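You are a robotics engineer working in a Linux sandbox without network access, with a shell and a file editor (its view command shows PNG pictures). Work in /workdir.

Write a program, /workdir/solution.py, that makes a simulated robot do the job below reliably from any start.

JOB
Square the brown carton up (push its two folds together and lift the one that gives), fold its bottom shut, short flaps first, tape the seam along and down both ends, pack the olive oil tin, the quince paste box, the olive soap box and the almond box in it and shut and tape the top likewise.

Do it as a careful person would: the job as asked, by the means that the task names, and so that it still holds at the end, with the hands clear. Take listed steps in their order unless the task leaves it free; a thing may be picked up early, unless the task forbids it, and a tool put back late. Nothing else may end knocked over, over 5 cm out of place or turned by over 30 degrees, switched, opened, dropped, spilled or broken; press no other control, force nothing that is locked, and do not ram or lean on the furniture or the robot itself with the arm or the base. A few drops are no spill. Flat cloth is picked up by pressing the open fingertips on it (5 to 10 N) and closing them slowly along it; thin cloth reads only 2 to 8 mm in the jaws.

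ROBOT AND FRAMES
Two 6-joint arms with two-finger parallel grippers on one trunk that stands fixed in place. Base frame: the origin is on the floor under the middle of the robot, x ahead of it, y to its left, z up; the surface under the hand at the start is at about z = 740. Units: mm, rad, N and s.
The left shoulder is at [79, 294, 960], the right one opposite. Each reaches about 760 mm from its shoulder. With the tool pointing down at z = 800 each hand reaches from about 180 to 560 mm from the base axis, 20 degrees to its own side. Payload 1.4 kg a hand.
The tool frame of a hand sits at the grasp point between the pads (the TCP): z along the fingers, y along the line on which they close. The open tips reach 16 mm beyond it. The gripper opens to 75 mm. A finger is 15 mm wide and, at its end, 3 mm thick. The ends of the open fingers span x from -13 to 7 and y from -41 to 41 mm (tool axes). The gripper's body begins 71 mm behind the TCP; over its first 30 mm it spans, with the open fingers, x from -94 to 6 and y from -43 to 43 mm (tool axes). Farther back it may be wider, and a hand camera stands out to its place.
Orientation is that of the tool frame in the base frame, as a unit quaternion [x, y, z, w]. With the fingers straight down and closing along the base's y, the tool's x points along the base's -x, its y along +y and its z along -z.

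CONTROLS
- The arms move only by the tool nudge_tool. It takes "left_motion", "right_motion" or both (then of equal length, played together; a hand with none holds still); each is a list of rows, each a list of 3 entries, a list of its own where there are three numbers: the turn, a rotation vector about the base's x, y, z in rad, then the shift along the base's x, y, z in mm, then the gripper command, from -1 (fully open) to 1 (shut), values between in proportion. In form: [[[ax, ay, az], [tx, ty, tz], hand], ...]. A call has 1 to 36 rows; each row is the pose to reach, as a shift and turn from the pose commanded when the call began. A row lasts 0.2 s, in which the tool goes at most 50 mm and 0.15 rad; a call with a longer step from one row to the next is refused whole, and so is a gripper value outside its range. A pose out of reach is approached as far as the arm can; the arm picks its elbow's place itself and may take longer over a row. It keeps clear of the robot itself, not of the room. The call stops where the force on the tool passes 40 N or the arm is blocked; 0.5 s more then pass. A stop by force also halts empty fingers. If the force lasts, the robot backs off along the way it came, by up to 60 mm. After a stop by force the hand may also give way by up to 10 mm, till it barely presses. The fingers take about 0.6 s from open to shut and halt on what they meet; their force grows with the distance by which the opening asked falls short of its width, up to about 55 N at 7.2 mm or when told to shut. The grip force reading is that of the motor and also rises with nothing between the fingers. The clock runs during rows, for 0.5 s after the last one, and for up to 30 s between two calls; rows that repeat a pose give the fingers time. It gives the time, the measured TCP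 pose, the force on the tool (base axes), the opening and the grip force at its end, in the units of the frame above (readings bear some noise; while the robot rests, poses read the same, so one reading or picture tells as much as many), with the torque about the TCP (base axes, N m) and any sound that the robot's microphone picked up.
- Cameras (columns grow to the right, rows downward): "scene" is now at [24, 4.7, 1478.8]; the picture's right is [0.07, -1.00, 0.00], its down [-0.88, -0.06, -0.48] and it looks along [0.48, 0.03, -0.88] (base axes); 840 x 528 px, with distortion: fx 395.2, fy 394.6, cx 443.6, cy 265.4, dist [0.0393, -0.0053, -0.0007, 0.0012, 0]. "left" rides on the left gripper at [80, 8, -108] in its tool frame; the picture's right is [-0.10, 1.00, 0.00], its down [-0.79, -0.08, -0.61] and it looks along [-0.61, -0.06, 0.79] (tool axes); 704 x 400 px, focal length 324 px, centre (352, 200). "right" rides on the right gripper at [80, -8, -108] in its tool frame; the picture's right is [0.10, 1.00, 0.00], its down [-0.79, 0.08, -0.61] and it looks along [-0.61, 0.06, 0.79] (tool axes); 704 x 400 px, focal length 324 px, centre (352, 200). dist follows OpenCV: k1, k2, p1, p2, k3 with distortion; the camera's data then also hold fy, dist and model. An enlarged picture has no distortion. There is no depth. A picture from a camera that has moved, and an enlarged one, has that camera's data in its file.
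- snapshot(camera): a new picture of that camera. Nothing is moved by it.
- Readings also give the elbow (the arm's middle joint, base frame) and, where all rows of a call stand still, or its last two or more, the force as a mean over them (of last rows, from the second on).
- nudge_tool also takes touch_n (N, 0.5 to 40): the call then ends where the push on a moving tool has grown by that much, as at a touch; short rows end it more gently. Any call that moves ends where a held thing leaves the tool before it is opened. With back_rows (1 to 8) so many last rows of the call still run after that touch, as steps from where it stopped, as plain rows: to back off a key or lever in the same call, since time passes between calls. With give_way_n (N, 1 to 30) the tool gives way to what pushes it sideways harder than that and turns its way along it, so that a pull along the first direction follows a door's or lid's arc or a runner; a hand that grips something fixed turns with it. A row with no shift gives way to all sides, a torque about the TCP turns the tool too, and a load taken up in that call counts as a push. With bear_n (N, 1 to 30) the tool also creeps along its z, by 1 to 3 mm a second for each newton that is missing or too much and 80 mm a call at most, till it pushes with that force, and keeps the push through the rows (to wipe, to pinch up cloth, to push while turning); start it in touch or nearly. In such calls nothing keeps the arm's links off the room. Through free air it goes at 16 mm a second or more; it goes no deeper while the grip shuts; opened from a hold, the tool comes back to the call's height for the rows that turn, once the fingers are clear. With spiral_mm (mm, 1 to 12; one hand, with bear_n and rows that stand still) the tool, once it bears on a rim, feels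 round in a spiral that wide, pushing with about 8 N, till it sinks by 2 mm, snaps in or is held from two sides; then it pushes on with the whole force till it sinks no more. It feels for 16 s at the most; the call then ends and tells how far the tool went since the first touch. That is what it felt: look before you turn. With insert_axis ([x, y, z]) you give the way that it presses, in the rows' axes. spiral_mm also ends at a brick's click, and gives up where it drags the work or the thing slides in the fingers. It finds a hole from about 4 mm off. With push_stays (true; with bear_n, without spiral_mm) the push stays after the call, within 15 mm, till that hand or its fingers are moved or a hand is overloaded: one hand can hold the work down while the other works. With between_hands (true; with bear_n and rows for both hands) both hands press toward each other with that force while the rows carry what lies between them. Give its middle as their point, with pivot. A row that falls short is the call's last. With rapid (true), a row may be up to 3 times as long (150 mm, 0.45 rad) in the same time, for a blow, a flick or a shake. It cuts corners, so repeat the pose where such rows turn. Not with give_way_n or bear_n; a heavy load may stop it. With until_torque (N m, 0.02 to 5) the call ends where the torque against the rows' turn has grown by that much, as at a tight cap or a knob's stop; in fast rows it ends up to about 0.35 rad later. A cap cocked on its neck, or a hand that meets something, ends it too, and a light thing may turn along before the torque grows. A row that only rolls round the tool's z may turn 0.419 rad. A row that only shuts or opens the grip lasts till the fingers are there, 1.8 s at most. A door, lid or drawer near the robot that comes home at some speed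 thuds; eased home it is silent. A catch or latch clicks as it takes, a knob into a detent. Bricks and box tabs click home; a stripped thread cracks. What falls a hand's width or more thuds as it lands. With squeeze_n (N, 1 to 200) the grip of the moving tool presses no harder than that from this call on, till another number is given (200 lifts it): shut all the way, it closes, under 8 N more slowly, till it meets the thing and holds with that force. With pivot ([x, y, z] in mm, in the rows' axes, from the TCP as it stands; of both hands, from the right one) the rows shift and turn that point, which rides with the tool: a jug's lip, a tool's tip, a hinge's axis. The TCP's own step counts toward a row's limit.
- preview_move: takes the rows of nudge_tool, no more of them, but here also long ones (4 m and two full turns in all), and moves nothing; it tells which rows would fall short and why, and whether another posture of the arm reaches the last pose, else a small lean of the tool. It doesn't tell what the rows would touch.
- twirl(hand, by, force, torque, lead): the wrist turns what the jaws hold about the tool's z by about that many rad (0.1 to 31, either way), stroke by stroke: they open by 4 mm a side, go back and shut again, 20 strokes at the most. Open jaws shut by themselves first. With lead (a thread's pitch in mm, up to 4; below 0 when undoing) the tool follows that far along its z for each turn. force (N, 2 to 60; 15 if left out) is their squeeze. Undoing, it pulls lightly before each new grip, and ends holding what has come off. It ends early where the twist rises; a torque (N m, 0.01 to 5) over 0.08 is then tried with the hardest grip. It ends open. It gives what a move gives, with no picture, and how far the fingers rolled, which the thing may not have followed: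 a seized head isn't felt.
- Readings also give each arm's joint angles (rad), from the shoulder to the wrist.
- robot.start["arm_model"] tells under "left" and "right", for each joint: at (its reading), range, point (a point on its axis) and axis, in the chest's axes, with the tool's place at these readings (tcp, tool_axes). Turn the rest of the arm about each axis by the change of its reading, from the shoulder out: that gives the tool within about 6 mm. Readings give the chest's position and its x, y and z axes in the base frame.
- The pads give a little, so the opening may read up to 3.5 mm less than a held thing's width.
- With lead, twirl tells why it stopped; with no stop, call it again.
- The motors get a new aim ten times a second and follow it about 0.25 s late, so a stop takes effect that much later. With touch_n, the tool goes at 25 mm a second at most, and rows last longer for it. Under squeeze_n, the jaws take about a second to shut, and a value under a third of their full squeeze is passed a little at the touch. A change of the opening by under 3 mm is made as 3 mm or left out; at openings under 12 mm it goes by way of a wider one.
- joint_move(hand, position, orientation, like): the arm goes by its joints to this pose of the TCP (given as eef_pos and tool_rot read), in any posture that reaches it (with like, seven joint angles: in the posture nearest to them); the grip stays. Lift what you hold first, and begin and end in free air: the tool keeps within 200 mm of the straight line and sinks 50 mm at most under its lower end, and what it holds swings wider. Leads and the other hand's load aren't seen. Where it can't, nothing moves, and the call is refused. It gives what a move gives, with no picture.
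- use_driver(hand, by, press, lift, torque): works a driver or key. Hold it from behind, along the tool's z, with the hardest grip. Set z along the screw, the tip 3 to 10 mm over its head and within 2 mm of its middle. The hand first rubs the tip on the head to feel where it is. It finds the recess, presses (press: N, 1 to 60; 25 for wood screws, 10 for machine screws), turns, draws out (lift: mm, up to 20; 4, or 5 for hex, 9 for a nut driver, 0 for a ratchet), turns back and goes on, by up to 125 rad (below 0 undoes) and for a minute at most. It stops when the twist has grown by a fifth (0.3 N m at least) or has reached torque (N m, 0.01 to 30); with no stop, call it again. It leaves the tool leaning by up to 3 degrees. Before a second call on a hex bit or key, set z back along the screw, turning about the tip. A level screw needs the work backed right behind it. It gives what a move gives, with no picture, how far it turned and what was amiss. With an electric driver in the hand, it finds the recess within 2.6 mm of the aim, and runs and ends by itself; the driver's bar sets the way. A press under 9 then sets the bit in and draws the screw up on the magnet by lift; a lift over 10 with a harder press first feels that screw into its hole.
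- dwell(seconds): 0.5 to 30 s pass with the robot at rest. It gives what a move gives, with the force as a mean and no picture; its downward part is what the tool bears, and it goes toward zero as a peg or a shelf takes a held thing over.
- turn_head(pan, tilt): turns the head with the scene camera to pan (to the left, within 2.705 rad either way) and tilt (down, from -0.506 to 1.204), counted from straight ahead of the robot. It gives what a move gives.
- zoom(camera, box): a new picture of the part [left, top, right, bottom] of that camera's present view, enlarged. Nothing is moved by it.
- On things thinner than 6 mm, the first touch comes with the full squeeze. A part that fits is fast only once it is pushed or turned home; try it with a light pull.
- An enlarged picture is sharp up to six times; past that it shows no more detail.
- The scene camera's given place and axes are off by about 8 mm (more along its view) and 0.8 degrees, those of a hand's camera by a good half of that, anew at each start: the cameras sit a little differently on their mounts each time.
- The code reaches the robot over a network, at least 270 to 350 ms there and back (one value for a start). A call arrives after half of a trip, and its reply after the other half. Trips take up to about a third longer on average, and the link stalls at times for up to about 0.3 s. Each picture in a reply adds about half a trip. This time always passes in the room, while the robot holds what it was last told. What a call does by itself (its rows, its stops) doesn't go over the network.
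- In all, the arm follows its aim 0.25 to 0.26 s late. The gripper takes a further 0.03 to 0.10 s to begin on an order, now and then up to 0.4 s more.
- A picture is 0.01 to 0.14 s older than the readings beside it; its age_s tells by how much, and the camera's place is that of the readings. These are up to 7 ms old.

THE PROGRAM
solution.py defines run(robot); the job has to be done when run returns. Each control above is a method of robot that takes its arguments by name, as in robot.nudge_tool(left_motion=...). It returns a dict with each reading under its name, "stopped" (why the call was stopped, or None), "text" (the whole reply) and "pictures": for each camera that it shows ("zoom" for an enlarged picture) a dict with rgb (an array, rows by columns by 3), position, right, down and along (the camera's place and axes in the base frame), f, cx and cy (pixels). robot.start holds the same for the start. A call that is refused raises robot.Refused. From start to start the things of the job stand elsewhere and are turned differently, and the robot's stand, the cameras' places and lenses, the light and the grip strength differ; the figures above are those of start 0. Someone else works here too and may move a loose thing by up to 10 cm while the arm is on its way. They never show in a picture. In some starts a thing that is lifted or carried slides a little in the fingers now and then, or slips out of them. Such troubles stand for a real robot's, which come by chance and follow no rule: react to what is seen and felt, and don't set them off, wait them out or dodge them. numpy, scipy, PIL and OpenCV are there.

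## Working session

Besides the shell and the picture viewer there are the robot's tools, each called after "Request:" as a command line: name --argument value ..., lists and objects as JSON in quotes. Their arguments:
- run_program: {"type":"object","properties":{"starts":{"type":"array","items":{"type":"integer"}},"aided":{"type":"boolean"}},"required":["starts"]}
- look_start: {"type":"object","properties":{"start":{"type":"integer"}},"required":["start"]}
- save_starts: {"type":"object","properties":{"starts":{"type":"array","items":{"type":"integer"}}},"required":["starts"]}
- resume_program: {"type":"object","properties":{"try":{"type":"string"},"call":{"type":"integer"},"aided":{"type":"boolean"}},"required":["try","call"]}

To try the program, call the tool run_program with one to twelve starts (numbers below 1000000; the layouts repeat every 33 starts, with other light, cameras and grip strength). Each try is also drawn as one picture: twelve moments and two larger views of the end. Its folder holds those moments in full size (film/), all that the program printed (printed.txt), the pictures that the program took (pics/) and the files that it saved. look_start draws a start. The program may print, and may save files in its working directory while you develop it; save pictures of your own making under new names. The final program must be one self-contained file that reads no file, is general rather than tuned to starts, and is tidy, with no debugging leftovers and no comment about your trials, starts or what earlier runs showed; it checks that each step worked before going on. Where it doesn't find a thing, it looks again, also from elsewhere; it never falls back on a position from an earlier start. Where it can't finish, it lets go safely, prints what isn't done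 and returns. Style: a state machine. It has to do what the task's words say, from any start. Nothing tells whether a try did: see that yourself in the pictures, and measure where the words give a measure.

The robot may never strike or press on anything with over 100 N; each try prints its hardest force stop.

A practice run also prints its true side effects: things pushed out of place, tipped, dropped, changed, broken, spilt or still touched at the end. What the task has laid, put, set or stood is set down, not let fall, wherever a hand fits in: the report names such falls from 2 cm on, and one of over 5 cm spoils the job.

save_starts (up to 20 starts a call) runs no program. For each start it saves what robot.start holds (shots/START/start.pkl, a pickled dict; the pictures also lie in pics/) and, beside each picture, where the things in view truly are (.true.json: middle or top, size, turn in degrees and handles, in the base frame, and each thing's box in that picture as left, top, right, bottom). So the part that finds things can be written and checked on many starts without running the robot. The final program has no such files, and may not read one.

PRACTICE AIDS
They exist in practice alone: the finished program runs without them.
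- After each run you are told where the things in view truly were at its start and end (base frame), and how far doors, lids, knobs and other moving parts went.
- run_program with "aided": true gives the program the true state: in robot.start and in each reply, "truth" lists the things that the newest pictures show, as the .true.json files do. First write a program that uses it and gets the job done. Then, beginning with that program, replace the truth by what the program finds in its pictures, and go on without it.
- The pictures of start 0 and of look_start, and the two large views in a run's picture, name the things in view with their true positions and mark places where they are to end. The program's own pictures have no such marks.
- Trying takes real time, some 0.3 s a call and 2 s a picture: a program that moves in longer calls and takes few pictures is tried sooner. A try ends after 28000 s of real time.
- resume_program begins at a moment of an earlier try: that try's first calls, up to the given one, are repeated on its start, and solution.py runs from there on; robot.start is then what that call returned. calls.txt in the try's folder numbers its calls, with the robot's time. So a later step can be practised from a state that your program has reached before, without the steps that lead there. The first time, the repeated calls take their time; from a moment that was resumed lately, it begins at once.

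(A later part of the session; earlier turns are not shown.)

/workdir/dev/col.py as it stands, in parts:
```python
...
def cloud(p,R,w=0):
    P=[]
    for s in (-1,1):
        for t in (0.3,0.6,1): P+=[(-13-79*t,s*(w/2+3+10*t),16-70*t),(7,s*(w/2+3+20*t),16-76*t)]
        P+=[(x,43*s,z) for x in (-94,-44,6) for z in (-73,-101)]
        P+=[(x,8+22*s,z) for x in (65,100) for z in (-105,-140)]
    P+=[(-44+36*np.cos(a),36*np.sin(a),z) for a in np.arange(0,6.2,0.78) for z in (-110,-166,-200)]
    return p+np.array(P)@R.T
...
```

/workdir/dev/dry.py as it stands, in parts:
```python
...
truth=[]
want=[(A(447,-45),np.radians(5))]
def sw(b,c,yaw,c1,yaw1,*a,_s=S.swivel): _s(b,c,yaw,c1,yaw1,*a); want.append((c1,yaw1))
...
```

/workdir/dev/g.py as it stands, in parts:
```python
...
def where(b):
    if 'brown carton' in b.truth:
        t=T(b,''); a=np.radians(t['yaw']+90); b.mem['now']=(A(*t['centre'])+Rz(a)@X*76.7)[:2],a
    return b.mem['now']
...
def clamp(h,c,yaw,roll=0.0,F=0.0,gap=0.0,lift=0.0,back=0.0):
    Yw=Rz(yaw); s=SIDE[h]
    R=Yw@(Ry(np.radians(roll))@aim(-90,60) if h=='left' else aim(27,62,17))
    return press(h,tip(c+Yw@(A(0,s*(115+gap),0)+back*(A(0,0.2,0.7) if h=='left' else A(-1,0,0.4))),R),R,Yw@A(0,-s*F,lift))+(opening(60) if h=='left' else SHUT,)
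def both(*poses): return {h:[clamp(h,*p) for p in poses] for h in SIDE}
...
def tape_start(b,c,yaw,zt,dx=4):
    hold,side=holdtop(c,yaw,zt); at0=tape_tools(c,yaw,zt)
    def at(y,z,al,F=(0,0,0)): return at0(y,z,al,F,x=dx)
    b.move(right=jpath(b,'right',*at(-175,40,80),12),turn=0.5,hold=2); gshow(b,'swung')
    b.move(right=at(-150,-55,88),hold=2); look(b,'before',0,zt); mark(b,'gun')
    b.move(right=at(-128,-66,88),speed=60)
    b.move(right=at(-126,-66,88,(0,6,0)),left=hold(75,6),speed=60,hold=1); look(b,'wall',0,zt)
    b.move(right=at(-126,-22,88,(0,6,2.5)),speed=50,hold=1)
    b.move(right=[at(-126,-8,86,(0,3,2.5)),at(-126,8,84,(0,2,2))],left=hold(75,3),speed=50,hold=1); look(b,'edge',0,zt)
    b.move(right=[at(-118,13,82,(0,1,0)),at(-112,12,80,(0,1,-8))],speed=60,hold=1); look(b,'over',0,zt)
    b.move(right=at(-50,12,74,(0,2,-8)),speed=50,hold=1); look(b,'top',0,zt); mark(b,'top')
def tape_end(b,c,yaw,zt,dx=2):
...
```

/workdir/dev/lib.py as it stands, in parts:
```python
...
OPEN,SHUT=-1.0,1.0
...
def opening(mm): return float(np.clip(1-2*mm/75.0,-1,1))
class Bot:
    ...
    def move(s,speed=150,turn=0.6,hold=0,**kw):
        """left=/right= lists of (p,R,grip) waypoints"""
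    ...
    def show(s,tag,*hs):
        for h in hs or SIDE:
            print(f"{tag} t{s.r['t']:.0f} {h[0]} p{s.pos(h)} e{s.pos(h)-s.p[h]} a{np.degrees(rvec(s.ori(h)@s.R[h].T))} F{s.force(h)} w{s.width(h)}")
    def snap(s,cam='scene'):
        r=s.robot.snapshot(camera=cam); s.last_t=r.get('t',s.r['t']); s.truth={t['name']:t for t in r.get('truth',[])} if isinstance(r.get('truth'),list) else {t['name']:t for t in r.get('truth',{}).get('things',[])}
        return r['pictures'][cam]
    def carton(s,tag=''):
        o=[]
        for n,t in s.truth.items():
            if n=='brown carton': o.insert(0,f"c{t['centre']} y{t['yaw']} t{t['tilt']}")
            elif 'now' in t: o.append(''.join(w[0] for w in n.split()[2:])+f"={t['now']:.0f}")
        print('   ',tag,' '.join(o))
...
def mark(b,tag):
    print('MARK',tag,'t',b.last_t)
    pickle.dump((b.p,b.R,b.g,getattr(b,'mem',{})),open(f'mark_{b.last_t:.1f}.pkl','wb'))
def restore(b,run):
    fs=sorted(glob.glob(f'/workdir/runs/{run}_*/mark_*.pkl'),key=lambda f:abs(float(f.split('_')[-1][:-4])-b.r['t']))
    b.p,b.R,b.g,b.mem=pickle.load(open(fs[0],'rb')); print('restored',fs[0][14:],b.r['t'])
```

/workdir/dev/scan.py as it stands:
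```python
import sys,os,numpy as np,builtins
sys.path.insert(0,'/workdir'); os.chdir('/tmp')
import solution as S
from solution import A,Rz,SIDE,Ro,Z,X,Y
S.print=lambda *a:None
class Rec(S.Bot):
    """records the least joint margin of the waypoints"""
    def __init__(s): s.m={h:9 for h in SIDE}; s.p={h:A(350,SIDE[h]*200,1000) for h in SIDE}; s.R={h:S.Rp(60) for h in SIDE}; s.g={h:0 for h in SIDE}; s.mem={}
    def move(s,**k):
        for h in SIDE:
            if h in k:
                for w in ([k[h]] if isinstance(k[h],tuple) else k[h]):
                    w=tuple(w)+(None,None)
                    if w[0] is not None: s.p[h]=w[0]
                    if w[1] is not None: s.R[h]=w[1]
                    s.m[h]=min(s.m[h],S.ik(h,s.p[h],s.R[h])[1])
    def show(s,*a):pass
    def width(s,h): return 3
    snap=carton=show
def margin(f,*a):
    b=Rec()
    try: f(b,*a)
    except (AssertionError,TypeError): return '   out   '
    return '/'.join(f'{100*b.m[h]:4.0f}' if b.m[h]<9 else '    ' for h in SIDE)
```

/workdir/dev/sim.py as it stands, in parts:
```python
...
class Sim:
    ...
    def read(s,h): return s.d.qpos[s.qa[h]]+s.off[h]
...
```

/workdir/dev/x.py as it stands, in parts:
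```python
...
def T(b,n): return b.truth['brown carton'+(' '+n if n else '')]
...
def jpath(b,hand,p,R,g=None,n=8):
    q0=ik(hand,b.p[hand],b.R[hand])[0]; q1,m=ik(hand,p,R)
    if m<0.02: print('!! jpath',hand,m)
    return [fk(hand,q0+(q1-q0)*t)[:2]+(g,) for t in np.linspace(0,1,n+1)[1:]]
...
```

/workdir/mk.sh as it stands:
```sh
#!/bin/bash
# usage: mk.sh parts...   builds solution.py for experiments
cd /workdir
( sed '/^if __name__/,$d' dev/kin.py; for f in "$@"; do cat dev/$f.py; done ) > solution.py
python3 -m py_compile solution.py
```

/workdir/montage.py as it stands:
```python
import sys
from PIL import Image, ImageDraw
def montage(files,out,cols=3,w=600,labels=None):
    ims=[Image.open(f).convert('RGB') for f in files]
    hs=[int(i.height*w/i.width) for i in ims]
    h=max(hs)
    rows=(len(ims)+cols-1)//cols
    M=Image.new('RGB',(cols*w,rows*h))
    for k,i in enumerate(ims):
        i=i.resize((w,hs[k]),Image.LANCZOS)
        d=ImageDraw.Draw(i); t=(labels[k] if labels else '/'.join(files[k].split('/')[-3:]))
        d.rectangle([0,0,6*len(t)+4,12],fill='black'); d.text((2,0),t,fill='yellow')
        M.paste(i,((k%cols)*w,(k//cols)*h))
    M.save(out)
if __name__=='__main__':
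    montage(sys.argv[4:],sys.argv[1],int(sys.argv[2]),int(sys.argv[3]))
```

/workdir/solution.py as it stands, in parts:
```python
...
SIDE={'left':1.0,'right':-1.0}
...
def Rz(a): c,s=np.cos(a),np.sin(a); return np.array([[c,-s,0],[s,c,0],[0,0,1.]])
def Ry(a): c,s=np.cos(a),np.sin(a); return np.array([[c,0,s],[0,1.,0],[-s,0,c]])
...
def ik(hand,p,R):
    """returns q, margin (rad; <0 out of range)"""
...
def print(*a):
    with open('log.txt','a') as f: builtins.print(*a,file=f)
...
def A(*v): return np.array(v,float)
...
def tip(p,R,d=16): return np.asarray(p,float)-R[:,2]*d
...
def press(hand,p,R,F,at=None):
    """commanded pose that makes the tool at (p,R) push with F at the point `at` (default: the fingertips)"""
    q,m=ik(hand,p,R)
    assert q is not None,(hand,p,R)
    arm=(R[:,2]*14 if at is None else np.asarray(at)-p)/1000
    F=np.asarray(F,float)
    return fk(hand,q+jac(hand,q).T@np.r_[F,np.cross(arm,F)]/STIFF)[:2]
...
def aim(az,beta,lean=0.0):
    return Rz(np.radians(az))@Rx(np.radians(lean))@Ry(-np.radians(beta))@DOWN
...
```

```bash
cd /workdir; sed -i 's/aim(27,62,17)/aim(27-back*0.2,62,17-back*0.1)/; s/at(-50,12,74/at(-50,12,79/g' dev/g.py; ./mk.sh head lib x g e2;  python3 dev/dry.py 058_start24/mark_172.8.pkl | grep -v gun_
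```

```text
run 514 dist 55 {'left': 0.81, 'right': 0.86}
MARK swivel 22
tape_start 472 dist 288 {'left': 1.0, 'right': 0.1}
MARK gun 56
MARK top 69
tape_end 483 dist 54 {'left': 0.5, 'right': 0.95}
MARK side 82
MARK down 91
tape_end 492 dist 58 {'left': 0.76, 'right': 0.66}
tape_end 493 dist 59 {'left': 0.56, 'right': 0.69}
MARK taped 107
run 522 dist 410 {'left': 0.9, 'right': 0.14}
MARK back 134
MARK side 153
MARK up 172
t 171.89999999999998
```

Request:
resume_program --try "058_start24" --call 71 --aided true

```text
start 24: the program ran to its end; ended at 361 s after 89 calls; force stops 0; side effects: none; picture: runs/072_start24/film.png
truly, at the start (base frame, mm): brown carton middle [476.0, -173.0, 742.0], turned -91.0 degrees; olive oil tin middle [433.0, 90.0, 759.0], turned -55.0 degrees; brown carton inside top [431.0, -172.0, 818.0], turned -91.0 degrees; quince paste box middle [453.0, 250.0, 756.0], turned -12.0 degrees; olive soap box middle [578.0, 66.0, 755.0], turned 79.0 degrees; almond box middle [581.0, 227.0, 759.0], turned -165.0 degrees; brown carton left bottom flap middle [391.0, -136.0, 748.0], turned to 0.0 degrees (shut 90.0, open 0.0); brown carton front bottom flap middle [387.0, -171.0, 742.0], turned to 0.0 degrees (shut 90.0, open 0.0); brown carton left wall middle [476.0, -137.0, 748.0], turned to 2.0 degrees (shut 90.0, open 0.0); brown carton back bottom flap middle [385.0, -321.0, 751.0], turned to 0.0 degrees (shut 90.0, open 0.0); brown carton back wall middle [474.0, -322.0, 751.0], turned to 178.0 degrees (shut 90.0, open 0.0); brown carton left top flap middle [561.0, -138.0, 748.0], turned to 0.0 degrees (shut 90.0, open 0.0); brown carton front top flap middle [565.0, -174.0, 742.0], turned to 0.0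 degrees (shut 90.0, open 0.0); brown carton back top flap middle [563.0, -323.0, 751.0], turned to 0.0 degrees (shut 90.0, open 0.0); green tape gun middle [520.0, -512.0, 769.0], turned 15.0 degrees
truly, at the end (base frame, mm): brown carton middle [628.0, -53.0, 895.0], turned -84.0 degrees; olive oil tin middle [346.0, 324.0, 759.0], turned -56.0 degrees; brown carton inside top [673.0, -48.0, 819.0], turned -84.0 degrees; quince paste box middle [453.0, 250.0, 756.0], turned -12.0 degrees; olive soap box middle [601.0, 222.0, 755.0], turned 41.0 degrees; almond box middle [595.0, 291.0, 759.0], turned -165.0 degrees; brown carton left top flap middle [532.0, 44.0, 818.0], turned to 1.5 degrees (shut 90.0, open 0.0); brown carton right top flap middle [556.0, -176.0, 819.0], turned to 1.0 degrees (shut 90.0, open 0.0); brown carton front top flap middle [540.0, -63.0, 896.0], turned to -0.5 degrees (shut 90.0, open 0.0); brown carton left wall middle [617.0, 55.0, 818.0], turned to 87.5 degrees (shut 90.0, open 0.0); brown carton back top flap middle [541.0, -69.0, 742.0], turned to 1.0 degrees (shut 90.0, open 0.0); brown carton left bottom flap middle [666.0, 22.0, 820.0], turned to 92.2 degrees (shut 90.0, open 0.0); brown carton right wall middle [641.0, -168.0, 818.0], turned to 87.5 degrees (shut 90.0, open 0.0); brown carton front bottom flap middle [679.0, -48.0, 857.0], turned to 90.3 degrees (shut 90.0, open 0.0); brown carton back wall middle [629.0, -60.0, 742.0], turned to 92.5 degrees (shut 90.0, open 0.0); green tape gun middle [520.0, -506.0, 769.0], turned 26.0 degrees
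truly, parts that move: brown carton left bottom flap turns from 90 (shut) to 0 (open) degrees: 0 at the start, 0 to 94.6 on the way, 92.2 at the end; brown carton front bottom flap turns from 90 (shut) to 0 (open) degrees: 0 at the start, 0 to 90.3 on the way, 90.3 at the end; brown carton left wall turns from 90 (shut) to 0 (open) degrees: 2 at the start, 2 to 87.5 on the way, 87.5 at the end; brown carton back bottom flap turns from 90 (shut) to 0 (open) degrees: 0 at the start, 0 to 90.4 on the way, 90.3 at the end; brown carton back wall turns from 90 (shut) to 0 (open) degrees: 178 at the start, 92.5 to 178 on the way, 92.5 at the end; brown carton left top flap turns from 90 (shut) to 0 (open) degrees: 0 at the start, 0 to 8.7 on the way, 1.5 at the end; brown carton front top flap turns from 90 (shut) to 0 (open) degrees: 0 at the start, -0.8 to 0.5 on the way, -0.5 at the end; brown carton back top flap turns from 90 (shut) to 0 (open) degrees: 0 at the start, 0 to 1.7 on the way, 1 at the end
```

```bash
cd /workdir; ./lg 130 | grep -v "^     c\[.*lbf=94.*xx" | sed 's/ lbf=.*//; s/ lw=.*//' | cut -c1-150
```

```text
/workdir/runs/072_start24
restored 058_start24/mark_172.8.pkl 173.1
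beside t186 l p[475.6  72.  902.3] e[1.7 1.  9.3] a[-0.7 -0.3 -0.6] F[-1.6 -0.3  0.1] w59.7
beside t186 r p[ 487.7 -186.8  899.8] e[2.8 0.4 7.6] a[ 0.7 -0.7 -0.2] F[-2.4 -1.2  0. ] w0.0
clamp t187 l p[475.1  65.1 903. ] e[ 5.6 21.4 -5. ] a[2.8 1.5 2.8] F[-3.   7.1 -1.2] w59.7
clamp t187 r p[ 485.  -178.   900.6] e[ 16.8 -24.4   3.2] a[-2.6 -1.6 -5.7] F[-2.4 -5.9 -0.1] w0.0
    clamp c[406.0, -63.0, 866.0] y-84.0 t90 rw=87
    turned c[384.0, -139.0, 873.0] y-37.0 t90 rw=87
turned t192 l p[333.1   3.  913.7] e[-13.   16.7 -33.5] a[ 6.3  5.3 -1.2] F[-4.2  2.3 -2.7] w59.7
turned t192 r p[ 523.3 -155.8  913.2] e[ 32.9 -22.8   0. ] a[-3.6 -8.4 -2.1] F[-2.8 -1.9 -0.3] w0.0
    free c[382.0, -138.0, 866.0] y-37.0 t90
MARK swivel t 196.6
misalign 0.22 (array([-0.7,  0.9,  1.5,  0.6,  1.3,  2. ]), np.float64(0.05092119058220401))
[ 485.7 -534.7  763. ]
at t213 r p[ 486.3 -534.4  761.6] e[ 7.3 -1.  11.5] a[-1.5  0.5 -0.2] F[-0.6 -0.3  1.5] w74.2
shut t216 r p[ 490.3 -537.4  763.8] e[11.3 -4.  13.7] a[-1.8 -0.7 -0.4] F[-0.4  0.3  2.1] w21.8
up t219 r p[ 489.6 -533.5  860.2] e[-10.9   2.8 -25.5] a[ 0.2  6.1 -0.7] F[-0.4  0.3 -5.6] w21.8
up t219 roller[ 667.  -484.6  862.9] al62.7 k[  -1.8   -0.  -100. ] F[-0.4  0.3 -5.6] T[-1.7  1.6  0.2] w21.8
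{'name': 'green tape gun', 'centre': [515.0, -502.0, 862.0], 'size': [307.0, 125.0, 58.0], 'yaw': 26.0, 'tilt': 3, 'foot_top_z': [826.0, 899.0], 'hand
swung t232 roller[ 575.3 -176.4  952.8] al81.4 k[60.6 79.5 -0.1] F[ 1.3  0.1 -5.4] T[ 0.7  0.8 -0.3] w21.8
before t234 roller[ 557.3 -158.3  878.9] al87.7 k[60.4 79.7  2.2] F[ 0.2  0.1 -2. ] T[ 0.6  1.1 -0.6] w21.8
     c[382.0, -137.0, 866.0] y-37.0 t90
    gun [   9.3 -145.8  -36.8] 89 91 off [-2.5  7.   2.3] L [-0.8 -0.3 14.1] R [ 0.2 -0.  -2. ]
MARK gun t 234.1
wall t238 roller[ 535.4 -143.4  854.5] al89.3 k[59.9 80.1  1. ] F[ 7.4 -4.1 -3.1] T[-5.8 -6.7  0.3] w21.8
     c[382.0, -137.0, 866.0] y-37.0 t90
    gun [   4.5 -129.5  -62.7] 89 90 off [-6.  -3.2  0.8] L [-0.6  5.7 14.5] R [ 1.2 -8.4 -3.1]
  >> ['heard: rip']
edge t243 roller[ 523.2 -128.   933.2] al87.3 k[57.1 82.   2.5] F[-1.4 -0.5 -5.6] T[ 0.7 -0.6 -0.2] w21.8
     c[382.0, -137.0, 866.0] y-37.0 t90
    gun [   9.8 -106.    16. ] 88 91 off [-5.6  1.4  0.7] L [-1.4  3.  13.6] R [-1.2  0.8 -5.6]
  >> ['heard: rip']
over t246 roller[ 510.9 -129.2  930.3] al83.6 k[59.2 80.6  0.1] F[ 4.  -0.5  4.5] T[0.9 1.8 0.1] w21.8
     c[382.0, -137.0, 866.0] y-37.0 t90
    gun [  3.5 -97.9  14.7] 84 90 off [-3.6  0.4  2.4] L [-1.3  2.7 13.8] R [ 2.  -3.5  4.5]
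  >> ['heard: rip, rip']
top t249 roller[458.3 -90.  931. ] al82.7 k[57.7 81.7 -0.2] F[ 2.8 -0.6  4.9] T[0.5 0.6 0.4] w21.8
     c[382.0, -137.0, 866.0] y-37.0 t90
    gun [  0.6 -32.1  15.1] 83 89 off [-6.1  0.6  2.1] L [-2.4  2.7 13.3] R [ 1.2 -2.6  4.9]
MARK top t 248.9
  >> ['heard: rip, rip, rip']
top t259 roller[368.8 -14.4 931. ] al49.3 k[57.  82.1  2. ] F[ 0.4 -0.7  7.8] T[-6.5 -5.5  0.3] w21.8
     c[382.0, -137.0, 866.0] y-37.0 t90 bbf=90 bw=93
    gun [ 7.6 80.2 13.7] 48 91 off [-5.7 -4.1  0.6] L [-2.4  3.3 -0.7] R [-0.3 -0.7  7.8]
side t263 roller[368.8 -14.7 931.1] al49.2 k[57.  82.1  1.9] F[ 0.7 -0.3  7.3] T[-6.1 -5.7  0.3] w21.8
     c[382.0, -137.0, 866.0] y-37.0 t90 bbf=90
    gun [ 5.2 79.6 13.8] 48 90 off [-7.8 -4.5  0.7] L [ 0.4 -0.2 13.1] R [ 0.2 -0.7  7.3]
MARK side t 263.1
  >> ['heard: rip']
top t266 roller[349.3   2.3 932.1] al43.2 k[56.3 82.6  2.1] F[ 0.2 -0.5  2.7] T[-4.5 -3.6  0.1] w21.8
     c[382.0, -137.0, 866.0] y-37.0 t90 bbf=90
    gun [  7.1 104.5  14.8] 41 90 off [-7.7 -5.4  0.7] L [ 0.9 -0.8 13.2] R [-0.3 -0.5  2.7]
edge t268 roller[321.3  23.2 912.8] al41.2 k[54.9 83.6  0.1] F[ 0.8 -0.6 -3.1] T[1.3 2.1 0.7] w21.8
     c[382.0, -137.0, 866.0] y-37.0 t90 bbf=90
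    gun [  7.7 143.1  -7.8] 40 89 off [-7.  -1.7 -2.7] L [-0.3 -1.1 14.7] R [ 0.  -1.  -3.1]
  >> ['heard: rip']
wall t271 roller[330.8   0.5 898.3] al36.7 k[60.  79.9 -1.6] F[-2.6  2.  -2.3] T[ 4.   5.7 -0.5] w21.8
     c[382.0, -137.0, 866.0] y-37.0 t90 bbf=90
    gun [ -2.  125.7 -22.1] 35 89 off [-4.2  2.1 -2.5] L [ 1.2 -0.7 14.4] R [ 0.   3.3 -2.3]
  >> ['heard: rip']
down t274 roller[330.6   1.1 848.5] al36.7 k[60.1 79.9 -1.2] F[-3.8  3.9 -0.9] T[ 4.5  6.1 -1. ] w21.8
     c[382.0, -137.0, 866.0] y-37.0 t90 bbf=90
    gun [ -2.1 126.1 -71.4] 36 89 off [-4.7  1.9 -1.9] L [-1.   0.5 14.8] R [ 0.8  5.4 -0.9]
MARK down t 273.8
cut t276 roller[336.4  -3.2 852.8] al46.7 k[61.3 79.   0.2] F[-3.3  2.9 -5.9] T[ 6.   6.5 -1.2] w21.8
     c[387.0, -142.0, 866.0] y-36.0 t90 bbf=90
    gun [ -1.3 124.7 -67.2] 46 89 off [-7.1  2.2 -2. ] L [ 0.4  0.7 15.4] R [ 0.4  4.4 -5.9]
  >> ['heard: snap']
cut t278 roller[341.1   7.3 866. ] al54.3 k[60.3 79.7  4.3] F[-5.2  3.8 -3.6] T[ 3.8  5.7 -2. ] w21.8
     c[387.0, -142.0, 866.0] y-36.0 t90 bbf=90
    gun [ 11.1 128.5 -54.8] 54 92 off [-6.   3.6 -2.8] L [-0.5  0.1 14.4] R [ 0.   6.4 -3.6]
cut t280 roller[345.9  17.1 875.8] al62.7 k[59.5 80.   7.9] F[-5.4  3.6 -2.4] T[ 4.4  5.4 -1.5] w21.8
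     c[387.0, -142.0, 866.0] y-36.0 t90 bbf=90
    gun [ 21.  130.9 -44.5] 62 94 off [-6.9  4.2 -2.3] L [ 0.6 -0.4 14. ] R [-0.3  6.5 -2.4]
off t283 roller[314.6  21.8 859.1] al64.8 k[59.4 80.4  2.4] F[-0.8 -2.7 -4.5] T[1.6 0.7 0.2] w21.8
     c[387.0, -142.0, 866.0] y-36.0 t90 bbf=90
    gun [  4.3 153.8 -62.3] 64 90 off [-9.  -1.1 -3.4] L [-0.1  1.7 13.1] R [-2.7 -0.9 -4.5]
away t292 roller[ 514.6 -130.6 1026.8] al85.2 k[60.5 79.6  2.1] F[-3.5  0.3 -6.9] T[ 0.6  0.  -0.7] w21.8
     c[387.0, -142.0, 866.0] y-36.0 t90 bbf=90 bw=93
    gun [  2.  -90.9 110. ] 87 90 off [-5.6  5.6  1.2] L [-2.9  3.2 -1.3] R [-1.8  3.  -6.9]
MARK taped t 291.5
over t308 r p[ 493.  -534.1  876.8] e[-6.8  1.3 -8.4] a[-1.3  4.4 -0.2] F[-1.   0.8 -3. ] w21.8
down t310 r p[ 491.6 -536.2  768.6] e[ 5.9 -1.5 11.6] a[-1.5  0.3 -0.1] F[-0.7  0.3 -0.1] w21.8
{'name': 'green tape gun', 'centre': [520.0, -506.0, 769.0], 'size': [307.0, 125.0, 58.0], 'yaw': 26.0, 'tilt': 0, 'foot_top_z': [740.0, 798.0], 'hand
MARK back t 320.8
beside t328 l p[321.5  -4.2 866.8] e[-0.6  2.8  3.1] a[-0.1  0.5 -0.4] F[-1.2  1.4  0.1] w60.4
beside t328 r p[ 531.7 -164.2  874.2] e[ 4.2 -0.6  9. ] a[ 0.4 -0.  -0.6] F[ 0.7 -0.9  0.7] w0.0
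clamp t330 l p[325.6  -7.1 868.1] e[ -6.3  21.5 -12.3] a[5.5 1.4 1. ] F[-5.7  5.7  1. ] w60.4
clamp t330 r p[ 527.1 -159.8  874.1] e[ 32.8 -18.5   6.2] a[-1.2 -8.1 -1.7] F[ 3.3 -2.7  1.4] w0.0
    clamp c[389.0, -137.0, 866.0] y-38.0 t90 rw=87
    turned c[403.0, -117.0, 900.0] y-55.0 t90 rw=87
turned t335 l p[397.3  27.9 916. ] e[-14.8   7.6 -10.3] a[ 0.7  4.6 -1.1] F[-6.3  6.6 -0.2] w60.4
turned t335 r p[ 527.6 -181.5  909.3] e[ 30.4 -23.8  -5.3] a[-3.9 -5.3 -3.5] F[ 6.4 -6.1 -2.5] w0.0
    free c[407.0, -118.0, 866.0] y-55.0 t90
MARK side t 340.6
beside t348 l p[383.7  27.2 826.5] e[0.5 2.  2.8] a[-0.1  0.6 -0.5] F[-0.3  0.8  2. ] w60.4
beside t348 r p[ 530.6 -190.7  833.8] e[ 4.2 -0.9  8.6] a[ 0.4 -0.3 -0.8] F[-3.9  1.2 -0.1] w0.0
clamp t350 l p[387.3  22.4 831.2] e[ -3.2  28.1 -21.7] a[5.1 3.5 3.6] F[-4.4  6.7 -1.5] w60.4
clamp t350 r p[ 526.  -183.8  834.1] e[ 33.1 -24.9   8.6] a[-3.5 -6.5 -4.4] F[ 2.1 -6.1  0.3] w0.0
    clamp c[409.0, -114.0, 866.0] y-57.0 t90 rw=87 ltf=2
    turned c[602.0, -50.0, 895.0] y-85.0 t180 rtf=5 ltf=8 ftf=-0 rw=88
turned t355 l p[446.4  47.4 876.1] e[ 1.4 12.8 -2.7] a[2.3 1.9 2. ] F[-3.3  4.2 -0.6] w60.4
turned t355 r p[ 491.8 -188.9  869.8] e[ 21.3 -22.7  -2.1] a[-2.8 -1.7 -5.4] F[ 4.2 -4.8 -1.2] w0.0
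    free c[628.0, -53.0, 895.0] y-84.0 t180 ltf=2 rtf=1 ftf=-0
MARK up t 360.3
```

View /workdir/runs/072_start24/film.png

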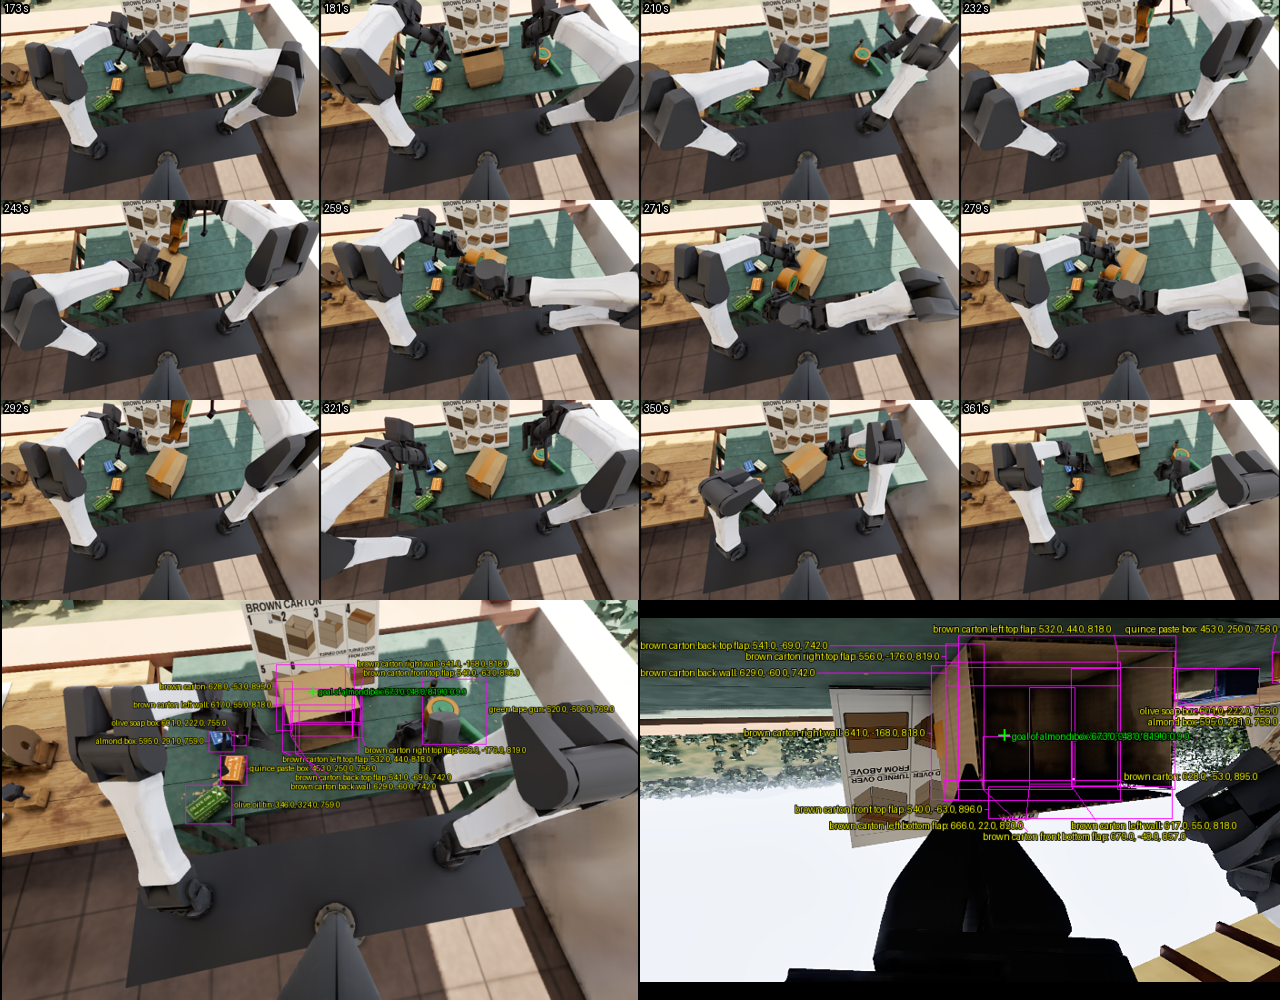

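```bash
cd /workdir; ls runs/072_start24/pics | grep png | tail -12; cat zc; ./zc 7 4 380 -250 560 100 500 2>/dev/null; cat cm
```

```text
160_scene.png
162_scene.png
165_scene.png
166_zoom.png
173_scene.png
175_scene.png
179_scene.png
181_scene.png
183_scene.png
187_scene.png
189_scene.png
191_scene.png
#!/bin/bash
# zc n cols x0 y0 x1 y1 (fractions) width: crops of the last n zooms
python3 - "$@" <<'P'
import sys,glob
from PIL import Image,ImageDraw
n,cols=map(int,sys.argv[1:3]); x0,y0,x1,y1=map(float,sys.argv[3:7]); w=int(sys.argv[7])
d=sorted(glob.glob('/workdir/runs/*'))[-1]; fs=sorted(glob.glob(d+'/pics/*_zoom.png'))[-n:]
W,H=Image.open(fs[0]).size; h=int(w*(y1-y0)*H/((x1-x0)*W)); M=Image.new('RGB',(w*cols,h*((len(fs)+cols-1)//cols)))
for i,f in enumerate(fs):
    im=Image.open(f).convert('RGB'); W,H=im.size; im=im.crop((int(x0*W),int(y0*H),int(x1*W),int(y1*H))).resize((w,h),Image.BICUBIC); ImageDraw.Draw(im).text((2,2),f[-12:-9],fill='yellow'); M.paste(im,(i%cols*w,i//cols*h))
M.save('/workdir/m.png')
P
#!/bin/bash
# cm n cols l t r b [scale]: montage of crops of the last n scene pictures of the last run
python3 - "$@" <<'P'
import sys,glob
from PIL import Image,ImageDraw
n,cols,l,t,r,b=map(int,sys.argv[1:7]); k=float(sys.argv[7]) if len(sys.argv)>7 else 1.3
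d=sorted(glob.glob('/workdir/runs/*'))[-1]; fs=sorted(glob.glob(d+'/pics/*_scene.png'))[-n:]
w,h=int((r-l)*k),int((b-t)*k); M=Image.new('RGB',(w*cols,h*((len(fs)+cols-1)//cols)))
for i,f in enumerate(fs):
    im=Image.open(f).convert('RGB').crop((l,t,r,b)).resize((w,h),Image.BICUBIC); ImageDraw.Draw(im).text((2,2),f[-13:-10],fill='yellow'); M.paste(im,(i%cols*w,i//cols*h))
M.save('/workdir/m.png')
P
```

```bash
cd /workdir; ./cm 6 3 270 80 600 310 1.8; cp m.png m1.png; python3 montage.py m2.png 1 600 runs/072_start24/pics/166_zoom.png; python3 -c "
from PIL import Image
a=Image.open('m1.png');b=Image.open('m2.png');m=Image.new('RGB',(a.width,a.height+b.height));m.paste(a,(0,0));m.paste(b,(0,a.height));m.save('m.png')"
```

```text
(no output)
```

View /workdir/m.png

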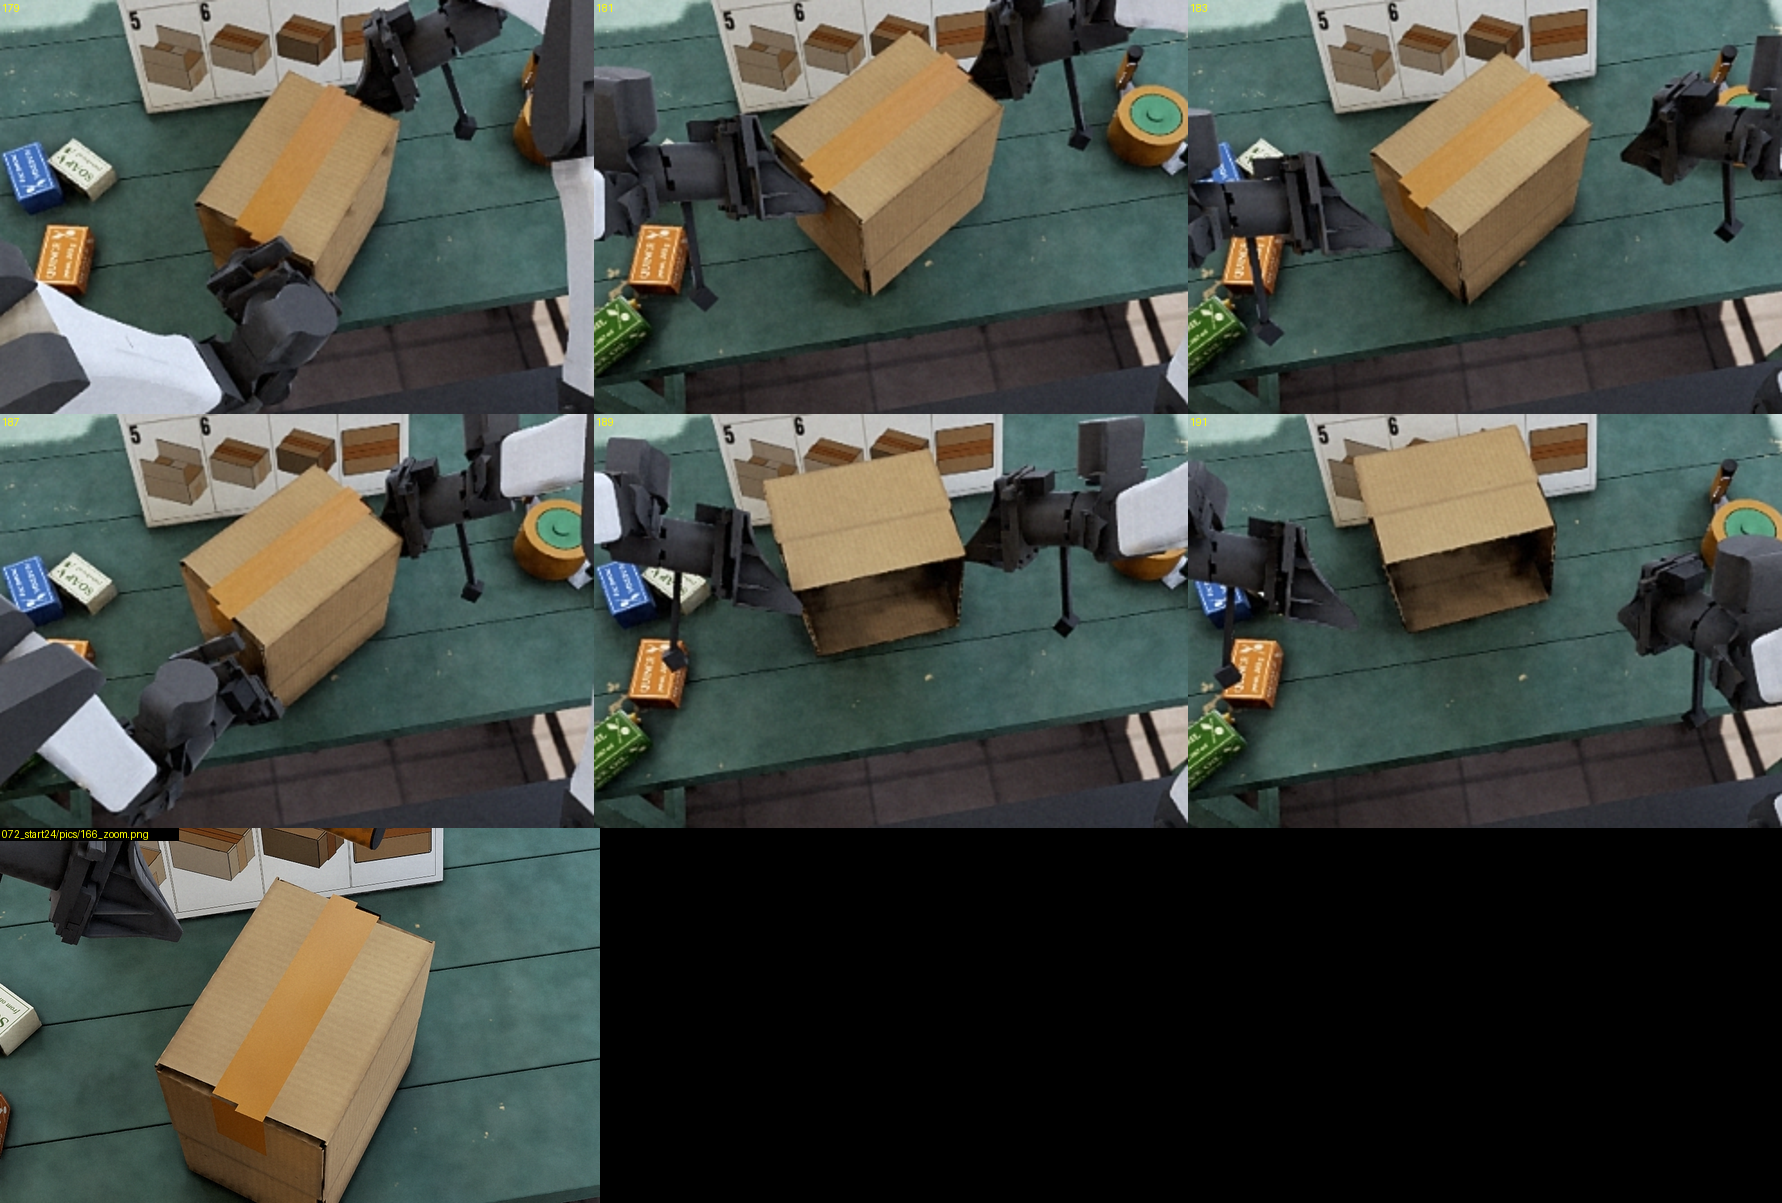

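```bash
cd /workdir; cat > /tmp/q.py <<'E'
import sys; sys.path.insert(0,'/workdir/dev')
from scan import *
from solution import *
import builtins; print=builtins.print
exec(open('/workdir/dev/col.py').read())
def one(h,c,yaw,phi,z,be):
    Yw=Rz(np.radians(yaw)); s=SIDE[h]
    R=Yw@Ry(np.radians(phi))@aim(-90*s,be); p=tip(A(c[0],c[1],z)+Yw@A(0,115*s,0),R); q,m=ik(h,p,R)
    if q is None: return -99,0,0
    m=min(m,ik(h,*press(h,p,R,Yw@A(0,-8*s,0)))[1])
    P=cloud(p,R,60); P0=(P-A(c[0],c[1],z))@Yw
    far=np.linalg.norm(P-p,axis=1)>50
    return int(m*100),int(P[:,2].min()-740),int((P0[far,1]*s).min()-115)
for yaw,c in [(0,(440,0)),(0,(470,0)),(5,(450,-40)),(10,(450,-40)),(5,(480,-40))]:
  print(yaw,c)
  for be in (50,60,70):
    for z in (800,890):
        print('  ',be,z,[(one('left',c,yaw,phi,z,be)[0],one('right',c,yaw,phi,z,be)[0]) for phi in (-70,-55,-40,0,20,35,50)],one('left',c,yaw,40,z,be)[1:])
E
time python3 /tmp/q.py
```

```text
0 (440, 0)
   50 800 [(-23, -23), (26, 26), (53, 53), (57, 57), (50, 50), (6, 6), (-99, -99)] (41, -7)
   50 890 [(22, 22), (41, 41), (61, 61), (57, 57), (24, 24), (-20, -20), (-99, -99)] (131, -7)
   60 800 [(-19, -19), (26, 26), (50, 50), (40, 40), (36, 36), (18, 18), (-35, -35)] (20, 0)
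   60 890 [(22, 22), (45, 45), (50, 50), (40, 40), (34, 34), (-5, -5), (-62, -62)] (110, 0)
   70 800 [(-11, -11), (29, 29), (29, 29), (24, 24), (21, 21), (19, 19), (-14, -14)] (0, 7)
   70 890 [(24, 24), (31, 31), (29, 29), (24, 24), (21, 21), (6, 6), (-33, -33)] (90, 7)
0 (470, 0)
   50 800 [(-9, -9), (37, 37), (66, 66), (56, 56), (40, 40), (-22, -22), (-99, -99)] (0, 0)
   50 890 [(30, 30), (53, 53), (71, 71), (56, 56), (11, 11), (-99, -99), (-99, -99)] (0, 0)
   60 800 [(-5, -5), (38, 38), (49, 49), (40, 40), (36, 36), (0, 0), (-99, -99)] (20, 0)
   60 890 [(30, 30), (52, 52), (49, 49), (40, 40), (22, 22), (-27, -27), (-99, -99)] (0, 0)
   70 800 [(1, 1), (30, 30), (29, 29), (23, 23), (21, 21), (13, 13), (-99, -99)] (0, 7)
   70 890 [(31, 31), (30, 30), (29, 29), (23, 23), (21, 21), (-9, -9), (-99, -99)] (90, 7)
5 (450, -40)
   50 800 [(-24, -1), (18, 48), (54, 48), (64, 48), (51, 17), (37, -99), (-24, -99)] (41, -7)
   50 890 [(18, 38), (44, 48), (61, 48), (64, 45), (51, -10), (11, -99), (-99, -99)] (131, -7)
   60 800 [(-26, 12), (10, 31), (50, 33), (48, 36), (37, 14), (30, -36), (15, -99)] (20, 0)
   60 890 [(13, 30), (44, 31), (58, 33), (48, 36), (37, -11), (30, -99), (-6, -99)] (110, 0)
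   70 800 [(-25, 10), (4, 13), (36, 11), (34, 17), (25, 4), (19, -35), (12, -99)] (0, 7)
   70 890 [(9, 10), (43, 13), (50, 11), (34, 17), (25, -18), (19, -57), (12, -99)] (90, 7)
10 (450, -40)
   50 800 [(-29, 15), (11, 36), (48, 33), (70, 35), (53, -5), (42, -99), (16, -99)] (41, -7)
   50 890 [(14, 40), (40, 36), (56, 33), (70, 27), (53, -39), (36, -99), (-7, -99)] (131, -7)
   60 800 [(-35, 20), (-1, 19), (36, 15), (55, 20), (41, -12), (31, -99), (22, -99)] (20, 0)
   60 890 [(6, 20), (37, 19), (50, 15), (55, 16), (41, -41), (31, -99), (22, -99)] (110, 0)
   70 800 [(-37, -12), (-10, -23), (19, -22), (42, -2), (31, -26), (23, -99), (15, -99)] (0, 7)
   70 890 [(0, -12), (32, -23), (48, -22), (42, -4), (31, -50), (23, -99), (15, -99)] (90, 7)
5 (480, -40)
   50 800 [(-11, 10), (29, 47), (66, 47), (63, 47), (51, 0), (19, -99), (-99, -99)] (41, -7)
   50 890 [(26, 48), (55, 47), (73, 47), (63, 36), (41, -99), (-12, -99), (-99, -99)] (0, 0)
   60 800 [(-13, 24), (22, 31), (60, 33), (47, 35), (37, -3), (30, -99), (-19, -99)] (20, 0)
   60 890 [(21, 30), (56, 31), (69, 33), (47, 30), (37, -33), (22, -99), (-99, -99)] (110, 0)
   70 800 [(-12, 10), (16, 13), (48, 12), (33, 17), (24, -13), (18, -99), (12, -99)] (0, 7)
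   70 890 [(18, 10), (51, 13), (48, 12), (33, 16), (24, -38), (18, -99), (12, -99)] (90, 7)
real	0m0.863s
user	0m0.920s
sys	0m0.051s
```

```bash
cd /workdir; cat >> dev/g.py <<'E'
def clamp(h,c,yaw,roll=0.0,F=0.0,gap=0.0,lift=0.0,back=0.0):
    Yw=Rz(yaw); s=SIDE[h]; k=np.clip((np.degrees(yaw)-15)/38,0,1)
    R=Yw@(Ry(np.radians(roll))@aim(-90,62) if h=='left' else aim(55-28*k-back*0.2,62,17*k-back*0.1*k))
    return press(h,tip(c+Yw@(A(0,s*(115+gap),0)+back*(A(0,0.2,0.7) if h=='left' else A(-1,0,0.4))),R),R,Yw@A(0,-s*F,lift))+(opening(60) if h=='left' else SHUT,)
def tumble(b,c,yaw,c1,yaw1,rho,F=7):
    """a quarter turn about the long axis"""
    z0,zup,z1={0:(866,900,818),90:(818,850,793)}[rho]
    def pose(u,t,z,F=0,gap=0,lift=0,back=0):
        a=yaw+(yaw1-yaw)*u; m=A(*(c+(c1-c)*u),z)+Rz(a)@Ry(np.radians(rho+90*t))@A(0,0,-5)-Z*5
        return (m,a,-50+90*t,F,gap,lift,back)
    b.move(**{h:jpath(b,h,*clamp(h,*pose(0,0,z0,0,25,0,110))) for h in SIDE})
    b.move(**both(pose(0,0,z0,0,16,0,15),pose(0,0,z0,0,3)),speed=100,hold=1); b.show('beside')
    b.move(**both(pose(0,0,z0,F)),speed=60,hold=1); b.show('clamp'); b.snap(); b.carton('clamp')
    b.move(**both(*[pose(u,0,z0+12+(zup-z0-12)*u,F,0,1) for u in np.linspace(0,1,4)]),speed=80,turn=0.5,hold=1); b.snap(); b.carton('lifted')
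    b.move(**both(*[pose(1,t,zup,F,0,1) for t in np.linspace(0,0.5,4)[1:]]),speed=80,turn=0.5,hold=1); b.snap(); b.carton('half')
    b.move(**both(*[pose(1,t,zup,F,0,1) for t in np.linspace(0.5,1,4)[1:]]),speed=80,turn=0.5,hold=1); b.snap(); b.carton('turned'); b.show('turned')
    b.move(**both(pose(1,1,z1-4,F),pose(1,1,z1),pose(1,1,z1,0,20),pose(1,1,z1,0,25,0,110)),speed=80,hold=1); b.snap(); b.carton('free')
E
cat > dev/e2.py <<'E'
def run(robot):
    b=Bot(robot); restore(b,'072'); b.snap(); c,yaw=where(b)
    tumble(b,c,yaw,A(455,-45),np.radians(15),0); mark(b,'side')
    if abs(T(b,'')['tilt']-90)<20 if 'brown carton' in b.truth else 0: return
    tumble(b,A(455,-45),np.radians(15),A(455,-45),np.radians(15),90); mark(b,'up')
E
./mk.sh head lib x g e2; sed -i 's/want=\[(A(447,-45),np.radians(5))\]/want=[(A(433,-78),np.radians(54))]/' dev/dry.py; python3 dev/dry.py 072_start24/mark_320.8.pkl; grep -n " 32[01]\.\|^ *13[0-9]\|^ *14[0-9]" runs/072_start24/calls.txt | cut -c1-100 | head -30
```

```text
MARK side 23
tumble 522 dist 210 {'left': 0.1, 'right': 0.4}
tumble 523 dist 149 {'left': 0.06, 'right': 0.47}
tumble 524 dist 146 {'left': 0.08, 'right': 0.46}
MARK up 44
t 44.0
130:130 280.9 s snapshot
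131:131 283.2 s nudge_tool
132:132 283.5 s snapshot
133:133 286.7 s nudge_tool
134:134 291.5 s nudge_tool
135:135 291.8 s snapshot
136:136 292.2 s zoom
137:137 296.4 s nudge_tool
138:138 304.4 s nudge_tool
139:139 307.6 s nudge_tool
140:140 310.4 s nudge_tool
141:141 314.7 s nudge_tool
142:142 315.0 s snapshot
143:143 320.8 s nudge_tool
144:144 321.1 s snapshot
145:145 325.3 s nudge_tool
146:146 327.9 s nudge_tool
147:147 329.7 s nudge_tool
148:148 330.0 s snapshot
149:149 335.4 s nudge_tool
```

```bash
cd /workdir; sed -i 's/return (m,a,-50+90\*t,F,gap,lift,back)/return (m,a,-43+90*t,F,gap,lift,back)/' dev/g.py; ./mk.sh head lib x g e2;  python3 dev/dry.py 072_start24/mark_320.8.pkl
```

```text
MARK side 23
MARK up 44
t 44.0
```

Request:
resume_program --try "072_start24" --call 144 --aided true

```text
start 24: the program ran to its end; ended at 346 s after 13 calls; force stops 0; side effects: none; picture: runs/073_start24/film.png
truly, at the start (base frame, mm): brown carton middle [476.0, -173.0, 742.0], turned -91.0 degrees; olive oil tin middle [433.0, 90.0, 759.0], turned -55.0 degrees; brown carton inside top [431.0, -172.0, 818.0], turned -91.0 degrees; quince paste box middle [453.0, 250.0, 756.0], turned -12.0 degrees; olive soap box middle [578.0, 66.0, 755.0], turned 79.0 degrees; almond box middle [581.0, 227.0, 759.0], turned -165.0 degrees; brown carton left bottom flap middle [391.0, -136.0, 748.0], turned to 0.0 degrees (shut 90.0, open 0.0); brown carton front bottom flap middle [387.0, -171.0, 742.0], turned to 0.0 degrees (shut 90.0, open 0.0); brown carton left wall middle [476.0, -137.0, 748.0], turned to 2.0 degrees (shut 90.0, open 0.0); brown carton back bottom flap middle [385.0, -321.0, 751.0], turned to 0.0 degrees (shut 90.0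, open 0.0); brown carton back wall middle [474.0, -322.0, 751.0], turned to 178.0 degrees (shut 90.0, open 0.0); brown carton left top flap middle [561.0, -138.0, 748.0], turned to 0.0 degrees (shut 90.0, open 0.0); brown carton front top flap middle [565.0, -174.0, 742.0], turned to 0.0 degrees (shut 90.0, open 0.0); brown carton back top flap middle [563.0, -323.0, 751.0], turned to 0.0 degrees (shut 90.0, open 0.0); green tape gun middle [520.0, -512.0, 769.0], turned 15.0 degrees
truly, at the end (base frame, mm): brown carton middle [372.0, -58.0, 866.0], turned -79.0 degrees; olive oil tin middle [346.0, 324.0, 759.0], turned -56.0 degrees; brown carton inside top [447.0, -43.0, 911.0], turned -79.0 degrees; quince paste box middle [453.0, 250.0, 756.0], turned -12.0 degrees; olive soap box middle [601.0, 222.0, 755.0], turned 41.0 degrees; almond box middle [595.0, 291.0, 759.0], turned -165.0 degrees; brown carton left wall middle [426.0, 64.0, 866.0], turned to 87.4 degrees (shut 90.0, open 0.0); brown carton left bottom flap middle [432.0, 26.0, 910.0], turned to 94.3 degrees (shut 90.0, open 0.0); brown carton right wall middle [469.0, -156.0, 866.0], turned to 87.4 degrees (shut 90.0, open 0.0); brown carton left top flap middle [426.0, 64.0, 782.0], turned to 0.0 degrees (shut 90.0, open 0.0); brown carton right bottom flap middle [463.0, -118.0, 911.0], turned to 92.8 degrees (shut 90.0, open 0.0); brown carton right top flap middle [469.0, -156.0, 782.0], turned to 0.1 degrees (shut 90.0, open 0.0); brown carton front bottom flap middle [409.0, -50.0, 917.0], turned to 90.4 degrees (shut 90.0, open 0.0); brown carton front top flap middle [372.0, -58.0, 778.0], turned to 1.0 degrees (shut 90.0, open 0.0); brown carton back bottom flap middle [486.0, -42.0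, 917.0], turned to 90.3 degrees (shut 90.0, open 0.0); brown carton back wall middle [524.0, -34.0, 866.0], turned to 92.6 degrees (shut 90.0, open 0.0)
truly, parts that move: brown carton left bottom flap turns from 90 (shut) to 0 (open) degrees: 0 at the start, 0 to 94.6 on the way, 94.3 at the end; brown carton front bottom flap turns from 90 (shut) to 0 (open) degrees: 0 at the start, 0 to 90.5 on the way, 90.4 at the end; brown carton left wall turns from 90 (shut) to 0 (open) degrees: 2 at the start, 2 to 87.4 on the way, 87.4 at the end; brown carton back bottom flap turns from 90 (shut) to 0 (open) degrees: 0 at the start, 0 to 90.4 on the way, 90.3 at the end; brown carton back wall turns from 90 (shut) to 0 (open) degrees: 178 at the start, 92.6 to 178 on the way, 92.6 at the end; brown carton left top flap turns from 90 (shut) to 0 (open) degrees: 0 at the start, 0 to 0 on the way, 0 at the end; brown carton front top flap turns from 90 (shut) to 0 (open) degrees: 0 at the start, -0.6 to 1.5 on the way, 1 at the end; brown carton back top flap turns from 90 (shut) to 0 (open) degrees: 0 at the start, 0 to 0 on the way, 0 at the end
```

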